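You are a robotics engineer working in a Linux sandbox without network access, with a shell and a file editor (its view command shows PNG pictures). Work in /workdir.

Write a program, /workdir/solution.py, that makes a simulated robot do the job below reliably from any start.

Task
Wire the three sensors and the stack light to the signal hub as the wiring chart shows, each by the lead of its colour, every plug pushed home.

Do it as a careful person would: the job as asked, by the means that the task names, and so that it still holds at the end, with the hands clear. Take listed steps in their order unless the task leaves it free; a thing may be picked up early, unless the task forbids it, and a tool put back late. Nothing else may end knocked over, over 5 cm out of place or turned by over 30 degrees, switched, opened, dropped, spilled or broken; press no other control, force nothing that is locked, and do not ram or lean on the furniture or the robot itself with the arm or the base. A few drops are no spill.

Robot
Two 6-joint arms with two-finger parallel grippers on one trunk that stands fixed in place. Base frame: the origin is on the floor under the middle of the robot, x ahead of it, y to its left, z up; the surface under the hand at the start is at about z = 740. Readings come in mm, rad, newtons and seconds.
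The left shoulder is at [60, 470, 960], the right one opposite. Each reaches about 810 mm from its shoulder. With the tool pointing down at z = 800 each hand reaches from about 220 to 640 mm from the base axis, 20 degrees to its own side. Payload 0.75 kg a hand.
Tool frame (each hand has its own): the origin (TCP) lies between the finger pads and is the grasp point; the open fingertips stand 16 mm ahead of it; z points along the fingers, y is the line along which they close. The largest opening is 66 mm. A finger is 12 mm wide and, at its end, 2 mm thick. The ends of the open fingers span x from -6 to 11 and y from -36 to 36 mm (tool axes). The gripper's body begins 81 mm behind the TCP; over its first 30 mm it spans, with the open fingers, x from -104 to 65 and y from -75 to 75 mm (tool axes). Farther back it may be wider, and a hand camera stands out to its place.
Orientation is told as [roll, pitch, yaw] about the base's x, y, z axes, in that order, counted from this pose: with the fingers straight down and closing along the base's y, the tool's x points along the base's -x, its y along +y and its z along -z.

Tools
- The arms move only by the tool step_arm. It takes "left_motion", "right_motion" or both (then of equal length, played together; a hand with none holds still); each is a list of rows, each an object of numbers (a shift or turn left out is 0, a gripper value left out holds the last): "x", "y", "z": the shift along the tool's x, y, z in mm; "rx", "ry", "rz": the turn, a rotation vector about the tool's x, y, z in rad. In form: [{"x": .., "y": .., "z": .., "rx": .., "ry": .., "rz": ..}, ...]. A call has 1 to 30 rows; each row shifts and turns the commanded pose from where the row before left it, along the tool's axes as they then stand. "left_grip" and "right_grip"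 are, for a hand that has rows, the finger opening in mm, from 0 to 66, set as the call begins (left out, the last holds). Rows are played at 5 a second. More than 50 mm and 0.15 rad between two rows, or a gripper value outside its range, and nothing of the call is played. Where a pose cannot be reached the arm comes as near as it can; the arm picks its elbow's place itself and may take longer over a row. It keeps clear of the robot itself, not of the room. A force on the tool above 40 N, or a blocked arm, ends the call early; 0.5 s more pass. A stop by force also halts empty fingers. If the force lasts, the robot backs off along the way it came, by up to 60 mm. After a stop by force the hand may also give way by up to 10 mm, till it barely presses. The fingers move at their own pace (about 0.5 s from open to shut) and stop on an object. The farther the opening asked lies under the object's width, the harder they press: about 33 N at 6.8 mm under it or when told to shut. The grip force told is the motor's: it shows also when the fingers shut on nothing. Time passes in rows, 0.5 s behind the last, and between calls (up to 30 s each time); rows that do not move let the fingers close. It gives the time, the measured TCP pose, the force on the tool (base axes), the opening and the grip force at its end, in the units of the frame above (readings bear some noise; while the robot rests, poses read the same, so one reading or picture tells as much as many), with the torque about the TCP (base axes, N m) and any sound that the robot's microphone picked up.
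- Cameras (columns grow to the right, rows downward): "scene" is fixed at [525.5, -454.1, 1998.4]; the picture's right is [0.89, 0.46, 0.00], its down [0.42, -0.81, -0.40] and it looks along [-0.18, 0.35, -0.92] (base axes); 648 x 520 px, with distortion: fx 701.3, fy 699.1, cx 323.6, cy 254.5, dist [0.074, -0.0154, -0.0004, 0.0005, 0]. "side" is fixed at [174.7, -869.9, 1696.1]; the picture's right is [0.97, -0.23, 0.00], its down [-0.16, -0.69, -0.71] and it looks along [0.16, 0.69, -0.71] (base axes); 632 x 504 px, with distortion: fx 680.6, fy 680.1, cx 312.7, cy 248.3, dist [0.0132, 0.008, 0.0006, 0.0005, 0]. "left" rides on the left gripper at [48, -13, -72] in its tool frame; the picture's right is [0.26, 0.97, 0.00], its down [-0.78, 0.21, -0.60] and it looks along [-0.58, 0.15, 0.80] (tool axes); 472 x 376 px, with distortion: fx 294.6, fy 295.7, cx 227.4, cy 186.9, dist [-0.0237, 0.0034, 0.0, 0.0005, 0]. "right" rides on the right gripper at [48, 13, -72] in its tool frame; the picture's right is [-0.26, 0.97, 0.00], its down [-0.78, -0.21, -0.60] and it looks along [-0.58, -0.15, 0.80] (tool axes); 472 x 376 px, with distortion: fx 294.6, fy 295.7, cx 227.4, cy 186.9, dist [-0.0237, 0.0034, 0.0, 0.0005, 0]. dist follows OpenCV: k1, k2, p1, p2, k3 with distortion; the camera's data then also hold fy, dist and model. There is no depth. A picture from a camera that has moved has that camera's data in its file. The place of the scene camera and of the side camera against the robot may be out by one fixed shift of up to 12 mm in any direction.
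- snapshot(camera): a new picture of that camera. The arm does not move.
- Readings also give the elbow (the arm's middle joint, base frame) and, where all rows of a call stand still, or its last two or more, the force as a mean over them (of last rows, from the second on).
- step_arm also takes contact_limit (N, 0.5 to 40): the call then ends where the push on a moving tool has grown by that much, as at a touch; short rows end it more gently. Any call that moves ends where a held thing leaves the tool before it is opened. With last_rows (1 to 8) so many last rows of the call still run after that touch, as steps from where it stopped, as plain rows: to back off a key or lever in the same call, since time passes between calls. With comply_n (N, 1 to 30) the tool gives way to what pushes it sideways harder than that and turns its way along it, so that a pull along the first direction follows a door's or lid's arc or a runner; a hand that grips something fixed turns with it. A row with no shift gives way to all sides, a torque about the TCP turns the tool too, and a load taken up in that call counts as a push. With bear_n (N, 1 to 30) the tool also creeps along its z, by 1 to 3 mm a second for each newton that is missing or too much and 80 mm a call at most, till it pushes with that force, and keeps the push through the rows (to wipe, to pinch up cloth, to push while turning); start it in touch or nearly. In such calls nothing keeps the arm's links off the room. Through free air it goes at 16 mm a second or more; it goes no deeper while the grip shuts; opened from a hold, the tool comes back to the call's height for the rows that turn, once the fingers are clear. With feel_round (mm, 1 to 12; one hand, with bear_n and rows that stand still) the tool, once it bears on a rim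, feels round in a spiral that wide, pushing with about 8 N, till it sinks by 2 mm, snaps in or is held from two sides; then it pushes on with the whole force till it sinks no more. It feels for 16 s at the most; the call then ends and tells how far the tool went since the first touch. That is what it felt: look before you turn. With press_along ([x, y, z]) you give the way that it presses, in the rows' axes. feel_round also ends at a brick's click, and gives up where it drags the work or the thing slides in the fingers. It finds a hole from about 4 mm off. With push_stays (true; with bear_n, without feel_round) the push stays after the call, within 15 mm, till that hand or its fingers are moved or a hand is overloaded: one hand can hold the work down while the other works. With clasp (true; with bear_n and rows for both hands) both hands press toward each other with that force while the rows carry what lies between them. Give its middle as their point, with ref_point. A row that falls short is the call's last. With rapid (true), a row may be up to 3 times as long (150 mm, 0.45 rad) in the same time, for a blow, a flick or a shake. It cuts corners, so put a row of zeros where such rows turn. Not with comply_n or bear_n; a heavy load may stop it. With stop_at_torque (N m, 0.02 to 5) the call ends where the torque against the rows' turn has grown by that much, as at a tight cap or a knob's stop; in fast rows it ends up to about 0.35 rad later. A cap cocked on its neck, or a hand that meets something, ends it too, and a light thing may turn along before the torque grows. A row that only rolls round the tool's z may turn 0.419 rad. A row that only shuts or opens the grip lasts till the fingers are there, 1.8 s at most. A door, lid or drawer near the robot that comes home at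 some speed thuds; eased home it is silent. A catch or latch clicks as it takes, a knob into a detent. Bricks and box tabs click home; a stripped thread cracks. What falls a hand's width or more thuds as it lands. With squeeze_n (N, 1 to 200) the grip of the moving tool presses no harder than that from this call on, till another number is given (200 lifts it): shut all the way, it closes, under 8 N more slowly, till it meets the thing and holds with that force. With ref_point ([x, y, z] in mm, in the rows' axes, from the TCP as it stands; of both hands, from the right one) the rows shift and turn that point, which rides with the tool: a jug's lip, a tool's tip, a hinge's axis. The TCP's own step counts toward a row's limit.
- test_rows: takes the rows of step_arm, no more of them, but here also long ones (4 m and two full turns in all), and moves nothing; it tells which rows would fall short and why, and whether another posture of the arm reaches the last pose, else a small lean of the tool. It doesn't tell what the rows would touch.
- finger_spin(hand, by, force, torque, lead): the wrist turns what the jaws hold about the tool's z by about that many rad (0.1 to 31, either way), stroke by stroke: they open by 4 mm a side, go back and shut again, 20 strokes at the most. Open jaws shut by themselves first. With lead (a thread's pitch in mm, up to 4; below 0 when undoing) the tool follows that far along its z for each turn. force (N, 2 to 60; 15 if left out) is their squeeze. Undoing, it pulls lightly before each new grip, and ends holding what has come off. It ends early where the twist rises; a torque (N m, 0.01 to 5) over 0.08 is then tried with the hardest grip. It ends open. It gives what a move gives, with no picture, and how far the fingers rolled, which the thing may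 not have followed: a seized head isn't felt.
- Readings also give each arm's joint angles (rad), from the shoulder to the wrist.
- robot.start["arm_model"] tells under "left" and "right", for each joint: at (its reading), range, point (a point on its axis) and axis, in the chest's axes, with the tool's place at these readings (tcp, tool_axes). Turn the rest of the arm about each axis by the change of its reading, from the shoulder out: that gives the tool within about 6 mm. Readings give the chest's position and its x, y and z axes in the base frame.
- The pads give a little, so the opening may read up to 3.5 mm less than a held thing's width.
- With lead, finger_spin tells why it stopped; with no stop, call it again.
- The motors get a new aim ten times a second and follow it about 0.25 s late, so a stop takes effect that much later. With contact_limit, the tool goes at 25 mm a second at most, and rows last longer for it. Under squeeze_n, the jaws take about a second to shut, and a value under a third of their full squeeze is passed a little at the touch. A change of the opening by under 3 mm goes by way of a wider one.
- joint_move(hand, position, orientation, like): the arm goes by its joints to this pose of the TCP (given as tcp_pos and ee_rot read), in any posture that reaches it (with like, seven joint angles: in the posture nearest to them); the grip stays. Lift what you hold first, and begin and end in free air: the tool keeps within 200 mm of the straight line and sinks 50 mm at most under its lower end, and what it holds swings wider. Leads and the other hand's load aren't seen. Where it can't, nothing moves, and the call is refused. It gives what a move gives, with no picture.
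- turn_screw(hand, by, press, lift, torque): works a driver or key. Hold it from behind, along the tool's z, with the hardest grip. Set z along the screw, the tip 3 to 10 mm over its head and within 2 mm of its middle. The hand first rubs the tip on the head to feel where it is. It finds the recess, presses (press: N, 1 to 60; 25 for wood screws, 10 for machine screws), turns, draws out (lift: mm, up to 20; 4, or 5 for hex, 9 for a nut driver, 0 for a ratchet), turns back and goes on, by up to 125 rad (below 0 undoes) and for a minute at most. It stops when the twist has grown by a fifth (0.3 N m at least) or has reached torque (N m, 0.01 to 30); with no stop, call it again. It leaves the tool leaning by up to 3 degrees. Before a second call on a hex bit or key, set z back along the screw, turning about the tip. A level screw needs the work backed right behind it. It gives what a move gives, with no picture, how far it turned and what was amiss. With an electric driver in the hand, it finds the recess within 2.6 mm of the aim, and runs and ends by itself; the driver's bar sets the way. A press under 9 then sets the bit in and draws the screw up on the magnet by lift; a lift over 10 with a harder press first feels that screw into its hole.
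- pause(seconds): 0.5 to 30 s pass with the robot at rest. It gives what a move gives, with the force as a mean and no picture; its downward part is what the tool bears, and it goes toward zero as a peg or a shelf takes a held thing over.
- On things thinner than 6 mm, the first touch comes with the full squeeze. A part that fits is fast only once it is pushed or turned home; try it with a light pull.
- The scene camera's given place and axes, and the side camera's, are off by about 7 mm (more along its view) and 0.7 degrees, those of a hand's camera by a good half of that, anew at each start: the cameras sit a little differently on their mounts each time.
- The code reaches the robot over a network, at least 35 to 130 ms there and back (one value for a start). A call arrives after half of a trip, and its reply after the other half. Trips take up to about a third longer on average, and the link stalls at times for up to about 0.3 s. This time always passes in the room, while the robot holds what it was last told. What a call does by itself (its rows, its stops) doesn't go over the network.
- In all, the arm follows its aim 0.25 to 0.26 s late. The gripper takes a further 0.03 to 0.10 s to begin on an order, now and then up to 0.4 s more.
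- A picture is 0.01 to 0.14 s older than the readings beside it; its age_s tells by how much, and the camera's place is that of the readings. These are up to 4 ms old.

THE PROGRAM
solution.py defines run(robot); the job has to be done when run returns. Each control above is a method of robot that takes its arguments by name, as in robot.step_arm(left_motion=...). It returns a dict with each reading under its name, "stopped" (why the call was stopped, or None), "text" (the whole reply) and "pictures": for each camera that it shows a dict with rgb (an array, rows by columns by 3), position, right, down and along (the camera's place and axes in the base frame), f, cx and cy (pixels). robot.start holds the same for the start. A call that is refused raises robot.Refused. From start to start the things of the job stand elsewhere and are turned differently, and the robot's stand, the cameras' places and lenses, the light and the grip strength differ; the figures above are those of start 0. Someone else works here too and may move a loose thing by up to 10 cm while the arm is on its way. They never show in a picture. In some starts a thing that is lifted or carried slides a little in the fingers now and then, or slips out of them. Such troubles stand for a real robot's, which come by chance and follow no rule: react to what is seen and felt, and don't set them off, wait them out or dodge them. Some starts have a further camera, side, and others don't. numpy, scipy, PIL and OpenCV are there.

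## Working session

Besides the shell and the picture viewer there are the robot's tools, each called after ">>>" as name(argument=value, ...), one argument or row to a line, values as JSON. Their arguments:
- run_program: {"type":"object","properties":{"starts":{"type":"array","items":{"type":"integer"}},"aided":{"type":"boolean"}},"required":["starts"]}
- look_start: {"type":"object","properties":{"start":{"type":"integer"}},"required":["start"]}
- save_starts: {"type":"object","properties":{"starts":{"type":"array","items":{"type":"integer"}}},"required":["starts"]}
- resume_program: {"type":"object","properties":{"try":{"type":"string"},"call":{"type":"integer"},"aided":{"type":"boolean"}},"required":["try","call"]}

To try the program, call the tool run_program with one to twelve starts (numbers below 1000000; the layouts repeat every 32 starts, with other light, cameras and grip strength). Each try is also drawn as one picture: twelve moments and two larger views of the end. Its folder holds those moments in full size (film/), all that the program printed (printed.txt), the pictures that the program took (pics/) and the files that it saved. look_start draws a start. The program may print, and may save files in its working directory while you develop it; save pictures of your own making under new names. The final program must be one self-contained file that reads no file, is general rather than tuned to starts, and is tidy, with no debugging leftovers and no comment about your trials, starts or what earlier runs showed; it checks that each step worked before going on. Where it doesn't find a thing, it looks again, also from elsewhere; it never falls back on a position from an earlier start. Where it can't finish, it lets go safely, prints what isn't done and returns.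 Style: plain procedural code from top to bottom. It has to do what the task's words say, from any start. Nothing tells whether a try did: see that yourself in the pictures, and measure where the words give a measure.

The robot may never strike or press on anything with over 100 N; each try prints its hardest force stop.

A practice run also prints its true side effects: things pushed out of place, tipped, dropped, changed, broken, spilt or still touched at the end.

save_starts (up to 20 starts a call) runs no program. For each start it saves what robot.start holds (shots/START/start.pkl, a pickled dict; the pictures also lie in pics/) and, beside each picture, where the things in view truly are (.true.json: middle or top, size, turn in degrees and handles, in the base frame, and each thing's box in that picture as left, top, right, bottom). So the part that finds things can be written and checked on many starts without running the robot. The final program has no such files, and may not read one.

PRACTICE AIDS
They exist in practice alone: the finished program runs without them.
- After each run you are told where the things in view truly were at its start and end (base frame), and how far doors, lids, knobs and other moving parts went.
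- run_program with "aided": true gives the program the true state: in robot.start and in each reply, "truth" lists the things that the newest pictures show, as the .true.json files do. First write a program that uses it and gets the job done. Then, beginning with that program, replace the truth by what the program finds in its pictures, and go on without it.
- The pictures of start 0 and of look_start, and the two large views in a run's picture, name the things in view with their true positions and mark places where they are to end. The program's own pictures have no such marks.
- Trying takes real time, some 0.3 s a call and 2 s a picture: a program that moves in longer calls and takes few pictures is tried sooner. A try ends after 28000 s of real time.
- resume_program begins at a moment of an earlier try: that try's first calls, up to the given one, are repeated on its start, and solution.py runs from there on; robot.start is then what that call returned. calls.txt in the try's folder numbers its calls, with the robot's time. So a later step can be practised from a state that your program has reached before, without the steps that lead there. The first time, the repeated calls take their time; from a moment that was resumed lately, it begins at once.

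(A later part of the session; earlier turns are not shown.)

```bash
cd /workdir; cut -c1-230 runs/011_start0/log.txt | head -150
```

```text
[55] calibrate 26 views -> {'left': 1519, 'right': 1410}
[55] find_row 26 views -> [[458.   3. 789.], 0.50, [0.89, 0.89, 0.70, 0.70, 0.71, 0.67, 0.90, 0.91]]
[89] calibrate 42 views -> {'left': 2267, 'right': 1982}
[97] search  left green 2 -> [<[-137.4  295.9    5.6] yaw -169 pitch 0 fit 0.98>, <[-125.1  233.1    5.4] yaw -169 pitch -0 fit 0.95>]
[97] plan_grasp left <[-137.4  295.9    5.6] yaw -169 pitch 0 fit 0.98> 2 -> 15
[97] plan_grasp left <[-125.1  233.1    5.4] yaw -169 pitch -0 fit 0.95> 2 -> 15
[97] plan_grasp left <[-137.4  295.9    5.6] yaw -169 pitch 0 fit 0.98> None -> 15
[97] plan_grasp left <[-125.1  233.1    5.4] yaw -169 pitch -0 fit 0.95> None -> 15
[106] held_plug  left green -> <[ 1.2  0.2 11.9] pitch 14.0>
[106] pick_up  left green <[-137.4  295.9    5.6] yaw -169 pitch 0 fit 0.98> 15 -> True
[109] held_plug  left green -> <[ 1.5  0.1 11.8] pitch 14.7>
[112] held_plug  left green -> <[ 1.9  0.1 11.2] pitch 15.4>
[113]       tip [-8.9 -0.1  0.9] F [-6.2  8.4  1.4] gap 13.4
[114]       tip [-3.1  1.  -0.1] F [-7.2  7.4  0.9] gap 13.4
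[115]       tip [2.1 0.2 0.2] F [-7.8  9.1  3.1] gap 13.4
[116]       tip [5.4 0.2 0.2] F [-11.4  11.9   2.3] gap 13.4
[117]       tip [ 7.4 -0.2 -0.1] F [-16.2  12.4   5.2] gap 13.4
[118]    !! None snap
[118]       tip [10.7  0.1 -0.1] F [-17.    9.3   1.1] gap 13.4
[119]       tip [12.2  0.1 -0.2] F [-15.4   5.5   2.1] gap 13.4
[120]       tip [12.3 -0.2 -0.2] F [-2.6  2.4  0. ] gap 13.4
[120] push_home  left [422.8  76.9 799.3   0.4  15.4   0. ] -> True
[121]       tip [12.5 -0.2  0. ] F [-1.3  1.9  0.5] gap 27.6
[122] insert  left green 2 -> True
[122] plug_in  green 2 2 -> True
[130] search  left green 1 -> [<[-100.2  108.5    6.4] yaw -15 pitch -1 fit 1.00>]
[130] plan_grasp left <[-100.2  108.5    6.4] yaw -15 pitch -1 fit 1.00> 1 -> 15
[130] plan_grasp left <[-100.2  108.5    6.4] yaw -15 pitch -1 fit 1.00> None -> 15
[138] held_plug  left green -> <[ 1.7  0.1 12.4] pitch 13.2>
[138] pick_up  left green <[-100.2  108.5    6.4] yaw -15 pitch -1 fit 1.00> 15 -> True
[140] held_plug  left green -> <[ 1.6  0.1 12.6] pitch 13.0>
[143] held_plug  left green -> <[ 1.8  0.1 12.4] pitch 13.4>
[144]       tip [-8.9 -0.3 -1.1] F [-6.   6.1  1. ] gap 13.4
[145]       tip [-4.   0.7 -0.1] F [-3.2  2.   2.8] gap 13.4
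[146]       tip [ 1.7 -0.3 -0.5] F [-6.6  5.9  0.8] gap 13.4
[147]       tip [ 5.   0.1 -0.4] F [-11.3   7.9   3.4] gap 13.4
[148]       tip [ 8.2  0.1 -0.6] F [-15.2   9.9   5.7] gap 13.4
[149]    !! None snap
[149]       tip [11.7  0.6 -0.7] F [-17.3   6.1   1.6] gap 13.4
[150]       tip [12.8  0.2 -0.9] F [-11.7   0.5   3.6] gap 13.4
[151]       tip [12.7  0.1 -0.9] F [-1.3  0.7 -2.4] gap 13.4
[151] push_home  left [421.8 166.7 800.    0.4  13.4   0. ] -> True
[152]       tip [12.6 -0.  -0.7] F [-2.1  1.8 -1. ] gap 28.4
[153] insert  left green 1 -> True
[153] plug_in  green 1 1 -> True
[161] search  left yellow 2 -> [<[-92.5  74.6   6.7] yaw 168 pitch -0 fit 0.84>, <[-107.9   12.6    6.7] yaw 166 pitch 0 fit 0.96>]
[161] plan_grasp left <[-92.5  74.6   6.7] yaw 168 pitch -0 fit 0.84> 3 -> 10
[161] plan_grasp left <[-107.9   12.6    6.7] yaw 166 pitch 0 fit 0.96> 3 -> 15
[161] plan_grasp left <[-92.5  74.6   6.7] yaw 168 pitch -0 fit 0.84> None -> 10
[161] plan_grasp left <[-107.9   12.6    6.7] yaw 166 pitch 0 fit 0.96> None -> 15
[170] held_plug  left yellow -> <[-4.6  0.3 15.3] pitch 2.4>
[170] pick_up  left yellow <[-92.5  74.6   6.7] yaw 168 pitch -0 fit 0.84> 10 -> True
[173] held_plug  left yellow -> <[-2.5  0.1 12.4] pitch 7.1>
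[175]       tip [-15.3   2.4   0.4] F [-8.4 13.1  1.7] gap 13.4
[176] held_plug  left yellow -> <[-2.9  0.2 12.9] pitch 6.9>
[177]       tip [-8.6  1.6 -0.3] F [-9.1 13.6  1.4] gap 13.3
[178]       tip [-2.5  1.2 -0.1] F [-9.5 12.4  1. ] gap 13.3
[179]       tip [ 2.4  0.5 -0.9] F [-7.5 11.1  2. ] gap 13.3
[180]       tip [ 4.8  0.4 -0.9] F [-13.4  16.2   2.9] gap 13.3
[181]       tip [ 7.6  0.2 -1. ] F [-11.6   8.6   5.2] gap 13.3
[182]       tip [ 8.8  0.6 -1. ] F [-21.8  14.5   3.9] gap 13.3
[183]    !! None snap
[183]       tip [13.2  0.6 -0.6] F [-16.8   2.1   3. ] gap 13.3
[184]       tip [13.2  0.6 -0.6] F [-21.7   5.6   3.2] gap 13.3
[185]       tip [12.9  0.4 -0.4] F [-6.9  8.4 -3.5] gap 13.3
[185] push_home  left [419.6  26.5 801.    0.4   6.9   0. ] -> True
[186]       tip [12.5  0.8 -0.2] F [-8.8 10.1 -1.8] gap 28.3
[187] insert  left yellow 3 -> True
[187] plug_in  yellow 3 2 -> True
[195] search  left yellow 1 -> [<[-101.    10.5    6.3] yaw 161 pitch -1 fit 0.86>]
[195] plan_grasp left <[-101.    10.5    6.3] yaw 161 pitch -1 fit 0.86> 0 -> 10
[195] plan_grasp left <[-101.    10.5    6.3] yaw 161 pitch -1 fit 0.86> None -> 10
[204] held_plug  left yellow -> <[-1.9  0.4 14.9] pitch 4.3>
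[204] pick_up  left yellow <[-101.    10.5    6.3] yaw 161 pitch -1 fit 0.86> 10 -> True
[205]    !! stopped in row 28 (left hand): the force on the tool passed its limit at 40 N (the readings are from after the stop); the commanded pose is now the measured one None
[205] travel  left [377.  245.9 802.3   0.4   4.3   0. ] -> False
[205] insert  left yellow 0 -> False
[206]    !! None pop
[208] put_down  left -> None
[209]    !! stopped in row 2 (left hand): the arm was blocked (hand on the robot's body); the commanded pose is now the measured one None
[209] travel  left [206.5  90.3 993.4   0.4  -8.    0. ] -> False
[210]    !! stopped in row 1 (left hand): the arm was blocked (hand on the robot's body); the commanded pose is now the measured one None
[210] travel  left [205.2 260.3 993.4   0.4  -8.    0. ] -> False
[214] search  left yellow 1 -> [<[-44.   33.4  21.5] yaw -63 pitch 10 fit 0.60>]
[214] plan_grasp left <[-44.   33.4  21.5] yaw -63 pitch 10 fit 0.60> 0 -> None
[214] plan_grasp left <[-44.   33.4  21.5] yaw -63 pitch 10 fit 0.60> None -> None
[222] search  left yellow 1 -> [<[ 154.3  -98.2 -108.3] yaw 110 pitch -49 fit 0.67>]
[222] plan_grasp left <[ 154.3  -98.2 -108.3] yaw 110 pitch -49 fit 0.67> 0 -> None
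[222] plan_grasp left <[ 154.3  -98.2 -108.3] yaw 110 pitch -49 fit 0.67> None -> None
[230] move  left [240.3 139.8 853.4 -66.3  10.9  -1.9] [307.8 -78.9 993.4   0.4  -8.    0. ] [307.8 -78.9 993.4   0.4  -8.    0. ] -> None
[230] move  left [240.3 139.8 893.4 -66.3  10.9  -1.9] [307.8 -78.9 993.4   0.4  -8.    0. ] [307.8 -78.9 993.4   0.4  -8.    0. ] -> None
[230] move  left [190.3 139.4 853.4 -66.3  10.9  -1.9] [257.8 -79.3 993.4   0.4  -8.    0. ] [307.8 -78.9 993.4   0.4  -8.    0. ] -> None
[230] move  left [190.3 139.4 893.4 -66.3  10.9  -1.9] [257.8 -79.3 993.4   0.4  -8.    0. ] [307.8 -78.9 993.4   0.4  -8.    0. ] -> None
[230] move  left [240.3 139.8 943.4 -66.3  10.9  -1.9] [307.8 -78.9 993.4   0.4  -8.    0. ] [307.8 -78.9 993.4   0.4  -8.    0. ] -> None
[230] move  left [180.3 139.3 943.4 -66.3  10.9  -1.9] [247.8 -79.4 993.4   0.4  -8.    0. ] [307.8 -78.9 993.4   0.4  -8.    0. ] -> None
[230] move  left [ 240.3  139.8 1003.4  -66.3   10.9   -1.9] [ 307.8  -78.9 1003.4    0.4   -8.     0. ] [307.8 -78.9 993.4   0.4  -8.    0. ] -> None
[230] move  left [ 160.3  139.2 1003.4  -66.3   10.9   -1.9] [ 227.8  -79.5 1003.4    0.4   -8.     0. ] [307.8 -78.9 993.4   0.4  -8.    0. ] -> None
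[230] move  left [100.3 138.7 943.4 -66.3  10.9  -1.9] [167.8 -80.  993.4   0.4  -8.    0. ] [307.8 -78.9 993.4   0.4  -8.    0. ] -> None
[230] travel  left [307.8 -78.9 993.4   0.4  -8.    0. ] -> False
[230] move  left [240.3 139.8 853.4 -66.3  10.9  -1.9] [207.8 -79.7 993.4   0.4  -8.    0. ] [207.8 -79.7 993.4   0.4  -8.    0. ] -> None
[230] move  left [240.3 139.8 893.4 -66.3  10.9  -1.9] [207.8 -79.7 993.4   0.4  -8.    0. ] [207.8 -79.7 993.4   0.4  -8.    0. ] -> None
[230] move  left [190.3 139.4 853.4 -66.3  10.9  -1.9] [157.8 -80.1 993.4   0.4  -8.    0. ] [207.8 -79.7 993.4   0.4  -8.    0. ] -> None
[230] move  left [190.3 139.4 893.4 -66.3  10.9  -1.9] [157.8 -80.1 993.4   0.4  -8.    0. ] [207.8 -79.7 993.4   0.4  -8.    0. ] -> None
[230] move  left [240.3 139.8 943.4 -66.3  10.9  -1.9] [207.8 -79.7 993.4   0.4  -8.    0. ] [207.8 -79.7 993.4   0.4  -8.    0. ] -> None
[230] move  left [180.3 139.3 943.4 -66.3  10.9  -1.9] [147.8 -80.2 993.4   0.4  -8.    0. ] [207.8 -79.7 993.4   0.4  -8.    0. ] -> None
[230] move  left [ 240.3  139.8 1003.4  -66.3   10.9   -1.9] [ 207.8  -79.7 1003.4    0.4   -8.     0. ] [207.8 -79.7 993.4   0.4  -8.    0. ] -> None
[230] move  left [ 160.3  139.2 1003.4  -66.3   10.9   -1.9] [ 127.8  -80.3 1003.4    0.4   -8.     0. ] [207.8 -79.7 993.4   0.4  -8.    0. ] -> None
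[230] move  left [100.3 138.7 943.4 -66.3  10.9  -1.9] [ 67.8 -80.8 993.4   0.4  -8.    0. ] [207.8 -79.7 993.4   0.4  -8.    0. ] -> None
[230] travel  left [207.8 -79.7 993.4   0.4  -8.    0. ] -> False
[233]    !! stopped in row 5 (left hand): the force on the tool passed its limit at 40 N (the readings are from after the stop); the commanded pose is now the measured one None
[233] travel  left [134.9 299.8 993.4   0.4  -8.    0. ] -> False
[238] search  left yellow 1 -> []
[250] search  left yellow 1 -> [<[-146.   105.1   14.6] yaw -58 pitch 26 fit 0.94>]
[250] plan_grasp left <[-146.   105.1   14.6] yaw -58 pitch 26 fit 0.94> 0 -> None
[250] plan_grasp left <[-146.   105.1   14.6] yaw -58 pitch 26 fit 0.94> None -> -6
[259] pick_up  left yellow <[-146.   105.1   14.6] yaw -58 pitch 26 fit 0.94> -6 -> False
[259] plug_in  yellow 0 1 -> False
[260]    !! stopped in row 13 (left hand): the force on the tool passed its limit at 51 N (the readings are from after the stop); the commanded pose is now the measured one None
[260] travel  left [ 200.  430. 1030.    0.    0.    0.] -> False
[261]    !! None pop, thud
[268] search  right red 2 -> [<[-191.6 -252.4    6.9] yaw -160 pitch 2 fit 1.00>, <[-169.4 -312.5    6.9] yaw -161 pitch 3 fit 0.99>]
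[268] plan_grasp right <[-169.4 -312.5    6.9] yaw -161 pitch 3 fit 0.99> 5 -> 15
[268] plan_grasp right <[-191.6 -252.4    6.9] yaw -160 pitch 2 fit 1.00> 5 -> 15
[268] plan_grasp right <[-169.4 -312.5    6.9] yaw -161 pitch 3 fit 0.99> None -> 15
[268] plan_grasp right <[-191.6 -252.4    6.9] yaw -160 pitch 2 fit 1.00> None -> 15
[278] held_plug  right red -> <[-0.9 -0.6 12.5] pitch 12.7>
[278] pick_up  right red <[-169.4 -312.5    6.9] yaw -161 pitch 3 fit 0.99> 15 -> True
[281] held_plug  right red -> <[-2.6 -0.7 15.1] pitch 10.5>
[284] held_plug  right red -> <[-2.1 -0.7 14.4] pitch 11.0>
[285]       tip [-11.3   0.8  -1.3] F [-6.3 -8.2  0.9] gap 13.5
[286]       tip [-4.5 -1.2 -0.6] F [-7.1 -8.8  1.2] gap 13.5
[287]       tip [ 1.7  2.4 -0.7] F [-6.8 -9.   1.7] gap 13.5
[288]       tip [ 4.1  1.9 -0.6] F [-10.6 -10.9   3. ] gap 13.5
[289]       tip [ 4.3  2.4 -1.1] F [-18.3 -14.1   4.7] gap 13.5
[290]       tip [10.3  0.9 -0.6] F [-16.9 -10.    1.5] gap 13.6
[291]       tip [13.9  1.1 -0.7] F [-13.9  -1.8   0.9] gap 13.6
[292]    !! None snap
[292]       tip [15.5  0.6 -0.8] F [-16.5  -0.1  -0.8] gap 13.6
[293]       tip [15.6  0.6 -0.8] F [-20.3  -3.3   0.5] gap 13.6
[294]       tip [15.5  0.2 -1.2] F [0.5 0.4 2.3] gap 13.5
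[294] push_home  right [419.8 -72.2 802.8   0.4  11.    0. ] -> True
[295]       tip [15.1 -0.  -1.2] F [-5.2 -5.   0.5] gap 28.4
[296] insert  right red 5 -> True
[296] plug_in  red 5 2 -> True
[304] search  right red 1 -> [<[-252.  -170.6    5.5] yaw -169 pitch 2 fit 1.00>]
[304] plan_grasp right <[-252.  -170.6    5.5] yaw -169 pitch 2 fit 1.00> 6 -> 15
[304] plan_grasp right <[-252.  -170.6    5.5] yaw -169 pitch 2 fit 1.00> None -> 15
[313] held_plug  right red -> <[-4.7 -0.9 18.7] pitch 11.4>
[313] pick_up  right red <[-252.  -170.6    5.5] yaw -169 pitch 2 fit 1.00> 15 -> True
[316] held_plug  right red -> <[-6.7 -1.3 28.1] pitch 34.7>
```

View /workdir/runs/011_start0/film.png

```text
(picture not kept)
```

```bash
cd /workdir && ls && ls src dev runs && wc -l src/* dev/* && cat mk.sh && cat src/10_motion.py
```

```text
ba0.pkl
ba0.py
cam.py
dev
kin.py
lib.py
mk.sh
mont.py
pics
runs
shots
solution.py
src
start0
t1.py
t2.py
t3.py
t4.py
t5.py
t6.py
t7.py
t8.py
t9.py
t_cal.py
t_fing.py
t_show.py
t_w.py
v
dev:
common.py
e1.py
e2.py
e3.py
e4.py
e5.py
e6.py
e7.py
lib0.py
lib1.py
rec.py
tmpmask.py

runs:
003_start0
004_start0
005_start0
005_start1
006_start0
006_start1
006_start2
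006_start3
006_start4
006_start5
007_start0
007_start5
008_start0
009_start0
010_start0
011_start0

src:
10_motion.py
20_calib.py
30_row.py
40_plugs.py
50_plan.py
60_job.py
  305 src/10_motion.py
  110 src/20_calib.py
   62 src/30_row.py
  117 src/40_plugs.py
  132 src/50_plan.py
  208 src/60_job.py
    9 dev/common.py
   17 dev/e1.py
   14 dev/e2.py
   11 dev/e3.py
   27 dev/e4.py
   31 dev/e5.py
   30 dev/e6.py
   19 dev/e7.py
   41 dev/lib0.py
   38 dev/lib1.py
   67 dev/rec.py
    7 dev/tmpmask.py
 1245 total
cat src/[0-8]*.py "$@" dev/rec.py > solution.py
"""Wire three sensors and a stack light to the signal hub, as the wiring chart shows.

Lengths are in mm. A hand's pose is [x, y, z, yaw, tilt, roll] with the angles in degrees: yaw is the heading of a
held plug, tilt leans the fingertips that way, and roll turns the hand about that heading.
"""
import cv2
import numpy as np
from scipy import ndimage, sparse
from scipy.optimize import least_squares
from scipy.sparse.linalg import spsolve
from scipy.spatial.transform import Rotation

HANDS = ("left", "right")
SIDE = {"left": 1, "right": -1}
TABLE = 740.0
UP = np.array([0.0, 0.0, 1.0])
TOOL_DOWN = np.diag([-1.0, 1.0, -1.0])
JOINTS = [0, 1, 3, 4, 5, 6]
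LAG = np.array([[-3, -30, -4, -5, -7, -4], [3, 10, 13, 4, 4, 4]]) * 1e-3   # command less angle as a joint falls or rises
STIFFNESS = np.array([150, 265, 450, 80, 136, 20.0])                        # of the joints, N m per rad
FINGER = np.array([[8.3, 0, 16], [-1.4, 0, 16], [8.3, 1.9, 16], [-1.4, 1.9, 16], [16.6, 19.8, -25], [-28.5, 7.6, -60],
                   [23, 7, -41], [23, 28, -41], [15, 8, -57], [20, 70, -50]])      # a shut finger's corners, tool frame

arms = {}       # per hand: kinematic model, calibration, last readings and last command


# ---------------------------------------------------------------- kinematics

def unit(v):
    return v / np.maximum(np.linalg.norm(v, axis=-1, keepdims=True), 1e-12)


def turn(vector):
    return cv2.Rodrigues(np.asarray(vector, float))[0]


def turn_of(matrix):
    return Rotation.from_matrix(matrix).as_rotvec()


def wrap(degrees):
    return (degrees + 180) % 360 - 180


def heading(degrees):
    return np.array([np.cos(np.radians(degrees)), np.sin(np.radians(degrees)), 0.0])


def tool_axes(pose):
    yaw, tilt, roll = np.radians(pose[3:])
    return turn([0, 0, yaw]) @ turn([roll, 0, 0]) @ turn([0, -tilt, 0]) @ TOOL_DOWN


def forward(hand, q):
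    """The tool's place and axes, and each joint's axis and point, at joint angles q."""
    arm = arms[hand]
    axes, shift, joint_axes, joint_points = np.eye(3), np.zeros(3), [], []
    for axis, point, angle in zip(arm["axis"], arm["point"], q - arm["at"]):
        joint_axes.append(axes @ axis)
        joint_points.append(axes @ point + shift)
        step = turn(axis * angle)
        shift = shift + axes @ (point - step @ point)
        axes = axes @ step
    return axes @ arm["tcp"] + shift, axes @ arm["tool"], np.array(joint_axes), np.array(joint_points)


def inverse(hand, place, axes, q):
    """Joint angles near q for a tool place and axes, or None where the arm does not reach."""
    for _ in range(40):
        now, now_axes, joint_axes, joint_points = forward(hand, q)
        error = np.r_[place - now, 200 * cv2.Rodrigues(axes @ now_axes.T)[0].ravel()]
        if np.abs(error).max() < 0.02:
            return q
        jacobian = np.c_[np.cross(joint_axes, now - joint_points), 200 * joint_axes].T
        step = np.linalg.solve(jacobian.T @ jacobian + 4 * np.eye(6), jacobian.T @ error)
        q = q + step * min(1, 0.4 / np.abs(step).max())
    return None


def joints_for(hand, pose, near=None):
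    """The joint readings at which the hand truly has this pose, or None if it is out of range."""
    arm = arms[hand]
    if near is None:
        reach = pose[:3] - arm["point"][1]
        swing = -SIDE[hand] * np.arctan2(reach[1], reach[0])
        near = np.array([swing, 0.4, 1.6, 0, 1.1, swing + SIDE[hand] * np.radians(pose[3])])
    q = inverse(hand, np.asarray(pose[:3], float), tool_axes(pose), near + arm["offset"])
    if q is None:
        return None
    q = q - arm["offset"]
    return q if np.all(q > arm["range"][:, 0] + 0.04) and np.all(q < arm["range"][:, 1] - 0.04) and q[4] > 0.2 else None


def tool_now(hand):
    """The true place and axes of the tool."""
    return forward(hand, arms[hand]["q"] + arms[hand]["offset"])[:2]


def pose_now(hand):
    place, axes = tool_now(hand)
    yaw, roll, pitch = Rotation.from_matrix(axes @ TOOL_DOWN).as_euler("ZXY", degrees=True)
    q = arms[hand]["q"]
    about = SIDE[hand] * np.degrees(q[5] + q[3] * np.cos(q[4]) - q[0])
    return np.r_[place, about + wrap(yaw - about), -pitch, roll]


def take_readings(reply):
    for hand, arm in arms.items():
        axes = Rotation.from_euler("xyz", reply[hand + "_ee_rot"]).as_matrix() @ TOOL_DOWN
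        rough = np.array(reply[hand + "_joint angles"])[JOINTS]
        fine = inverse(hand, np.array(reply[hand + "_tcp_pos"]), axes, rough)
        arm["q"] = fine if fine is not None and np.abs(fine - rough).max() < 0.01 else rough
        arm["gap"] = reply[hand + "_finger_gap"]
        arm["force"] = np.array(reply[hand + "_ft_force"])


def set_up_arms(start):
    chest, chest_axes = np.array(start["chest position"]), np.array(start["chest axes"]).T
    for hand in HANDS:
        model = start["arm_model"][hand]
        arms[hand] = {
            "at": np.array(model["at"])[JOINTS], "range": np.array(model["range"])[JOINTS],
            "axis": unit(np.array(model["axis"])[JOINTS] @ chest_axes.T),
            "point": np.array(model["point"])[JOINTS] @ chest_axes.T + chest,
            "tcp": chest_axes @ model["tcp"] + chest,
            "tool": turn(turn_of(chest_axes @ np.array(model["tool_axes"]).T)),
            "offset": np.zeros(6), "mount_error": np.zeros(6), "lag": LAG.copy()}
    take_readings(start)
    for hand, arm in arms.items():
        place, axes = forward(hand, arm["q"])[:2]
        picture = start["pictures"][hand]
        arm["mount"] = axes.T @ (picture["position"] - place), axes.T @ picture_axes(picture)
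        arm["command"] = arm["q"].copy()


# ---------------------------------------------------------------- moving

def play(robot, hand, commands, grip=None, **options):
    """Send a run of joint commands as rows. Returns the last reply."""
    arm = arms[hand]
    steps = [arm["command"]]
    for q in commands:
        before, after = forward(hand, steps[-1]), forward(hand, q)
        size = max(np.linalg.norm(after[0] - before[0]) / 45, np.linalg.norm(turn_of(before[1].T @ after[1])) / 0.135)
        steps += list(np.linspace(steps[-1], q, int(size) + 2)[1:])
    if grip is not None:
        options[hand + "_grip"] = float(grip)
    for first in range(0, len(steps) - 1, 30):
        frames = [forward(hand, q)[:2] for q in steps[first:first + 31]]
        rows = [dict(zip(("x", "y", "z", "rx", "ry", "rz"), map(float, [*(a.T @ (end - p)), *turn_of(a.T @ b)])))
                for (p, a), (end, b) in zip(frames, frames[1:])]
        reply = robot.step_arm(**{hand + "_motion": rows}, **options)
        take_readings(reply)
        arm["command"] = steps[first + len(rows)]
        if reply["stopped"]:
            break
    return reply


def with_lag(hand, path):
    """Commands that lead each joint by its friction lag, so that the arm follows the joint path."""
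    arm = arms[hand]
    at, lead, commands = arm["q"].copy(), np.clip(arm["command"] - arm["q"], *arm["lag"]), []
    for q in path:
        moving = np.abs(q - at) > 0.001
        lead = np.where(moving, np.where(q > at, arm["lag"][1], arm["lag"][0]), lead)
        at = np.where(moving, q, at)
        commands.append(at + lead)
    return commands


def joint_path(hand, poses, step=35):
    """Joint readings along straight stretches through the poses, or None if one is out of range."""
    here, q, path = pose_now(hand), arms[hand]["q"], []
    for pose in poses:
        change = np.asarray(pose, float) - here
        count = int(max(np.linalg.norm(change[:3]) / step, np.linalg.norm(change[3:]) / (step / 5))) + 1
        for share in np.arange(1, count + 1) / count:
            q = joints_for(hand, here + share * change, q)
            if q is None:
                return None
            path.append(q)
        here = here + change
    return path


def move(robot, hand, *poses, grip=None, step=35, **options):
    """Go through the poses in free air, learning the joints' lag. Returns the reply, or None if out of range."""
    arm, path = arms[hand], joint_path(hand, poses, step)
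    if path is None:
        return None
    before, commands = arm["q"], with_lag(hand, path)
    reply = play(robot, hand, commands + commands[-1:] * 2, grip, **options)
    asked = path[-1] - (path[-2] if len(path) > 1 else before)
    for j in np.flatnonzero(np.abs(asked) > 0.002) if not reply["stopped"] else []:
        way, short = int(asked[j] > 0), path[-1][j] - arm["q"][j]
        change = np.clip(short, -0.012, 0.012) * (0.25, 0.7, 0.7, 0.1, 0.15, 0.1)[j]
        arm["lag"][way, j] = np.clip(arm["lag"][way, j] + change, *(LAG[way, j] + np.array([-1, 1]) * np.ptp(LAG[:, j])))
    return reply


def push_lead(hand, q, force):
    """What the joint commands need in addition for the tool to push with a force."""
    place, _, joint_axes, joint_points = forward(hand, q + arms[hand]["offset"])
    return np.cross(joint_axes, place - joint_points) @ force / 1000 / STIFFNESS


def set_grip(robot, hand, opening, rows=3, **options):
    return play(robot, hand, [arms[hand]["command"]] * rows, opening, **options)


# ---------------------------------------------------------------- cameras

def picture_axes(picture):
    return turn(turn_of(np.array([picture["right"], picture["down"], picture["along"]]).T))


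def look(robot, camera):
    """A new picture, undistorted, with the joint readings that belong to it."""
    return as_view(camera, robot.snapshot(camera=camera)["pictures"][camera])


def as_view(camera, picture):
    lens = np.array([[picture["f"], 0, picture["cx"]], [0, picture.get("fy", picture["f"]), picture["cy"]], [0, 0, 1]])
    height, width = picture["rgb"].shape[:2]
    maps = cv2.initUndistortRectifyMap(lens, np.array(picture.get("dist", np.zeros(5)), float), None, lens,
                                       (width, height), cv2.CV_32FC1)
    view = {"camera": camera, "lens": lens, "place": np.array(picture["position"], float), "axes": picture_axes(picture),
            "rgb": cv2.remap(np.ascontiguousarray(picture["rgb"]), *maps, cv2.INTER_CUBIC, borderMode=cv2.BORDER_REPLICATE)}
    if camera in arms:
        arm = arms[camera]
        axes = view["axes"] @ arm["mount"][1].T
        q = inverse(camera, view["place"] - axes @ arm["mount"][0], axes, arm["q"])
        view.update(q=arm["q"] if q is None else q, gap=arm["gap"])
        place_view(view)
    return view


def true_mount(hand, error=None):
    """The hand camera's place and axes in the tool frame."""
    error = arms[hand]["mount_error"] if error is None else error
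    return arms[hand]["mount"][0] + error[:3], turn(error[3:]) @ arms[hand]["mount"][1]


def place_view(view):
    hand = view["camera"]
    place, axes = forward(hand, view["q"] + arms[hand]["offset"])[:2]
    mount = true_mount(hand)
    view.update(tool=(place, axes), place=place + axes @ mount[0], axes=axes @ mount[1])


def project(view, points):
    local = (np.asarray(points, float) - view["place"]) @ view["axes"]
    pixels = local[..., :2] / np.maximum(local[..., 2:], 1e-3)
    return pixels * np.diag(view["lens"])[:2] + view["lens"][:2, 2]


def rays(view, pixels):
    flat = (np.asarray(pixels, float) - view["lens"][:2, 2]) / np.diag(view["lens"])[:2]
    return unit(np.concatenate([flat, np.ones_like(flat[..., :1])], -1) @ view["axes"].T)


def sample(image, pixels, outside=0.0):
    """Image values at the pixels, interpolated."""
    flat = np.clip(pixels, -1e4, 1e4).reshape(-1, 2).astype(np.float32)
    padded = np.resize(flat, (-(-len(flat) // 1024) * 1024, 2)).reshape(-1, 1024, 2)
    values = cv2.remap(np.asarray(image, np.float32), padded, None, cv2.INTER_LINEAR, borderValue=(outside,) * 3)
    return values.reshape(-1, *image.shape[2:])[:len(flat)].reshape(pixels.shape[:-1] + image.shape[2:])



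def in_sight(view):
    """The pixels of a view that the hand's own fingers leave free."""
    if "free" not in view:
        free = np.ones(view["rgb"].shape[:2], np.uint8)
        if "tool" in view:
            place, axes = view["tool"]
            for side in (-1, 1):
                corners = (FINGER + [0, view["gap"] / 2, 0]) * [1, side, 1]
                cv2.fillConvexPoly(free, cv2.convexHull(project(view, place + corners @ axes.T).round().astype(np.int32)), 0)
        view["free"] = cv2.erode(free, np.ones((3, 3))) > 0
    return view["free"]


def on_plane(view, image, corner, across, down, size):
    """What a view shows on a grid in space, and how much that counts: nothing where hidden, more where near."""
    to_pixels = view["lens"] @ view["axes"].T @ np.array([across, down, corner - view["place"]]).T
    depth = (to_pixels[2, 0] * np.arange(size[0]) + to_pixels[2, 1] * np.arange(size[1])[:, None] + to_pixels[2, 2])
    values, free = (cv2.warpPerspective(np.asarray(source, np.float32), to_pixels, size, flags=cv2.INTER_LINEAR | cv2.WARP_INVERSE_MAP)
                    for source in (image, in_sight(view)))
    return values, np.float32((free > 0.99) & (depth > 30)) * np.float32(200 / np.maximum(depth, 100)) ** 3


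def blend(views, image_of, *grid):
    """The weighted mean of several views on a grid in space, NaN where none sees it."""
    layers = [on_plane(view, image_of(view), *grid) for view in views]
    weights = sum(weight for _, weight in layers)
    total = sum((values.T * weight.T).T for values, weight in layers)
    return (total.T / np.where(weights > 0, weights, np.nan).T).T


def grey_of(view):
    if "grey" not in view:
        view["grey"] = view["rgb"].astype(np.float32).mean(2)
    return view["grey"]
```

```bash
cd /workdir && cat src/0*.py src/20_calib.py src/30_row.py
```

```text
# ---------------------------------------------------------------- calibration

def features(view):
    """SIFT points and descriptors of a view, clear of the fingers."""
    if "features" not in view:
        grey = cv2.cvtColor(view["rgb"], cv2.COLOR_RGB2GRAY)
        free = cv2.erode(in_sight(view).astype(np.uint8), np.ones((15, 15)))
        points, codes = cv2.SIFT_create(700, contrastThreshold=0.012).detectAndCompute(grey, free)
        codes = np.zeros((0, 128), np.float32) if codes is None else np.sqrt(codes / codes.sum(1, keepdims=True))
        view["features"] = np.array([p.pt for p in points]).reshape(-1, 2) - 0.25, codes
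    return view["features"]


def matches(one, other):
    """Index pairs of features that two views share and that agree with one camera motion."""
    (pixels_a, codes_a), (pixels_b, codes_b) = features(one), features(other)
    if min(len(pixels_a), len(pixels_b)) < 12:
        return []
    pairs = np.array([(m.queryIdx, m.trainIdx) for m, second in cv2.BFMatcher().knnMatch(codes_a, codes_b, k=2)
                      if m.distance < 0.75 * second.distance], int).reshape(-1, 2)
    along = one["place"] + np.geomspace(80, 800, 30)[:, None, None] * rays(one, pixels_a[pairs[:, 0]])
    agreement = (unit(along - other["place"]) * rays(other, pixels_b[pairs[:, 1]])).sum(-1).max(0, initial=0)
    pairs = pairs[agreement > np.cos(np.radians(6 if one["camera"] == other["camera"] else 14))]
    if len(pairs) < 12:
        return []
    flat_a, flat_b = ((p - v["lens"][:2, 2]) / np.diag(v["lens"])[:2]
                      for p, v in ((pixels_a[pairs[:, 0]], one), (pixels_b[pairs[:, 1]], other)))
    inliers = cv2.findEssentialMat(flat_a, flat_b, np.eye(3), cv2.RANSAC, 0.999, 1 / 300)[1]
    return pairs[inliers.ravel() > 0] if inliers is not None and inliers.sum() >= 10 else []


def crossing(origins, directions):
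    """The point nearest to some rays."""
    across = np.eye(3) - directions[:, :, None] * directions[:, None, :]
    return np.linalg.solve(across.sum(0) + 1e-9 * np.eye(3), np.einsum("nij,nj->i", across, origins))


def feature_tracks(views):
    """Points seen in three views or more: their rough places, and rows of (view, point, column, row)."""
    parent = {}

    def root(key):
        while parent.setdefault(key, key) != key:
            key = parent[key]
        return key

    for i, one in enumerate(views):
        for j, other in enumerate(views[:i]):
            for a, b in matches(one, other):
                parent[root((i, a))] = root((j, b))
    tracks = {}
    for key in list(parent):
        tracks.setdefault(root(key), []).append(key)
    points, seen = [], []
    for track in tracks.values():
        if len(track) >= 3 and len({i for i, _ in track}) == len(track):
            pixels = [features(views[i])[0][k] for i, k in track]
            origins = np.array([views[i]["place"] for i, _ in track])
            directions = np.array([rays(views[i], pixel) for (i, _), pixel in zip(track, pixels)])
            point = crossing(origins, directions)
            if TABLE - 80 < point[2] < TABLE + 320 and point[0] < 950 and ((point - origins) * directions).sum(1).min() > 70:
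                seen += [(i, len(points), *pixel) for (i, _), pixel in zip(track, pixels)]
                points.append(point)
    return np.array(points).reshape(-1, 3), np.array(seen).reshape(-1, 4)


def calibrate(views):
    """Find both arms' joint offsets and camera mounts by bundle adjustment. Returns good sightings per hand."""
    points, seen = feature_tracks(views)
    which, track, pixels = seen[:, 0].astype(int), seen[:, 1].astype(int), seen[:, 2:]
    count, shared = len(views), 12 * len(HANDS)
    spread = np.r_[np.tile([0.012, 0.015, 0.02, 0.04, 0.04, 0.04, 3, 3, 3, 0.005, 0.005, 0.005], len(HANDS)),
                   np.tile([0.4, 0.4, 0.4, 0.001, 0.001, 0.001], count)]
    values = np.r_[np.ravel([np.r_[arms[h]["offset"], arms[h]["mount_error"]] for h in HANDS]), np.zeros(6 * count)]
    focal, centre = (np.array([part(v["lens"]) for v in views])[which] for part in (lambda m: np.diag(m)[:2], lambda m: m[:2, 2]))
    miss = np.zeros(0)
    for tolerance in np.repeat([30, 10, 4, 1.5, 0.7], [3, 3, 3, 4, 5]) if len(seen) else []:
        places, axes, chain = np.zeros((count, 3)), np.zeros((count, 3, 3)), np.zeros((count, 6, len(values)))
        for i, view in enumerate(views):
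            first, own = 12 * HANDS.index(view["camera"]), shared + 6 * i
            tcp, tool, joint_axes, joint_points = forward(view["camera"], view["q"] + values[first:first + 6])
            mount = true_mount(view["camera"], values[first + 6:first + 12])
            places[i] = tcp + tool @ mount[0] + values[own:own + 3]
            axes[i] = turn(values[own + 3:own + 6]) @ tool @ mount[1]
            chain[i, :, first:first + 6] = np.c_[np.cross(joint_axes, places[i] - joint_points), joint_axes].T
            chain[i, :, first + 6:first + 12] = np.kron(np.eye(2), tool)
            chain[i, :, own:own + 6] = np.eye(6)
        arm_to = points[track] - places[which]
        local = np.einsum("ni,nij->nj", arm_to, axes[which])
        depth = np.maximum(local[:, 2:], 30)
        error = local[:, :2] / depth * focal + centre - pixels
        by_point = (axes[which][:, :, :2] - axes[which][:, :, 2:] * (local[:, :2] / depth)[:, None]).transpose(0, 2, 1)
        by_point = by_point * (focal / depth)[:, :, None]
        by_camera = np.concatenate([-by_point, np.cross(by_point, arm_to[:, None])], 2)
        blocks = [sparse.bsr_matrix((block, index, np.arange(len(seen) + 1)), (2 * len(seen), width)).tocsr()
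                  for block, index, width in ((by_camera, which, 6 * count), (by_point, track, points.size))]
        jacobian = sparse.hstack([blocks[0] @ sparse.csr_matrix(chain.reshape(6 * count, -1)), blocks[1]]).tocsr()
        miss = np.linalg.norm(error, axis=1)
        weight = np.repeat(1 / (1 + (miss / tolerance) ** 2), 2) / (0.5 * max(tolerance, 1)) ** 2
        normal = jacobian.T @ sparse.diags(weight) @ jacobian + sparse.diags(np.r_[spread ** -2, np.full(points.size, 1e-4)])
        step = spsolve(normal.tocsc(), jacobian.T @ (weight * error.ravel()) + np.r_[values / spread ** 2, np.zeros(points.size)])
        values, points = values - step[:len(values)], points - step[len(values):].reshape(-1, 3)
    for k, hand in enumerate(HANDS):
        arms[hand]["offset"], arms[hand]["mount_error"] = values[12 * k:12 * k + 6], values[12 * k + 6:12 * k + 12]
    for view in views:
        place_view(view)
    calibrate.dbg = values, points, miss, which
    return {hand: int(sum(views[i]["camera"] == hand for i in which[miss < 1])) for hand in HANDS}



# ---------------------------------------------------------------- seeing the sockets

SOCKETS = np.array([245.0, 165, 75, 25, -25, -75, -165, -245])      # along the row of boxes, from left to right
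HUB, DEVICES = [2, 3, 4, 5], [0, 1, 6, 7]
SOCKET_HEIGHT = 45.0


def roundness(image, scale):
    """For each pixel, the share of the brightness pattern within 13 mm that is made of rings around it."""
    span = np.arange(-int(13 / scale), int(13 / scale) + 1) * scale
    radius = np.hypot(span, span[:, None])
    known = np.isfinite(image)
    image = np.sqrt(np.where(known, image, 0)).astype(np.float32)
    rings = [np.float32(np.maximum(1 - np.abs(radius - r) / 1.5, 0)) for r in np.arange(1.5, 12.1, 1.5)]
    means = np.array([cv2.filter2D(image, -1, ring / ring.sum()) for ring in rings])
    disc = sum(ring / ring.sum() for ring in rings) / len(rings)
    spread = cv2.filter2D(image ** 2, -1, disc) - means.mean(0) ** 2
    return means.var(0) / (spread + 0.05) * (cv2.filter2D(np.float32(known), -1, disc) > 0.98)


def facing_views(views, place, inward, least=0.45):
    return [view for view in views if unit(place - view["place"]) @ inward > least]


def find_row(views):
    """The middle of the row of sockets, the heading into them, and how round each socket looks."""
    xs, ys = np.arange(360, 640, 2.0), np.arange(480, -480, -1.0)
    ahead = [view for view in views if view["axes"][0, 2] > 0.3]
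    volume = np.array([roundness(blend(ahead, grey_of, np.array([x, ys[0], TABLE + SOCKET_HEIGHT + 22]), [0, -1, 0], -UP,
                                       (len(ys), 45)), 1.0)[13:-13] for x in xs])
    scores = ndimage.maximum_filter(volume, (2, 3, 3))
    best = -1, None, None, None
    for yaw in np.arange(-20, 20.1, 0.5):
        shifts = np.round(np.outer(SOCKETS, heading(yaw + 90)[:2]) / [-2, 1]).astype(int)
        each = [np.roll(scores, shift, (0, 2)) for shift in shifts]
        total = sum(each)
        i, k, j = np.unravel_index(total.argmax(), total.shape)
        if total[i, k, j] > best[0]:
            best = total[i, k, j], np.array([xs[i], ys[j], TABLE + SOCKET_HEIGHT + 9 - k]), yaw, [e[i, k, j] for e in each]
    return best[1:]


def fit_socket(views, place, yaw, reach=5.0):
    """The place near a guess about which the views show rings best, and how round it looks."""
    inward, left = heading(yaw), heading(yaw + 90)
    views, scale = facing_views(views, place, inward), 0.5
    half = int((reach + 13) / scale)
    depths, volume = np.arange(-reach, reach + 0.1, scale), []
    for depth in depths:
        grid = place + depth * inward + half * scale * (left + UP), -scale * left, -scale * UP, (2 * half + 1,) * 2
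        total, weights = 0, 1e-9
        for view in views:
            values, weight = on_plane(view, grey_of(view), *grid)
            if weight[half - 24:half + 25, half - 24:half + 25].min() > 0:
                total = total + weight[half, half] * roundness(np.where(weight > 0, values, np.nan), scale)
                weights += weight[half, half]
        volume.append((np.zeros(grid[3]) + total / weights)[26:-26, 26:-26])
    volume = np.array(volume)
    peak = np.array(ndimage.center_of_mass(np.maximum(volume - 0.93 * volume.max(), 0) + 1e-12)) * scale - reach
    return place + peak @ np.array([inward, -UP, -left]), volume.max()cat: 'src/0*.py': No such file or directory
```

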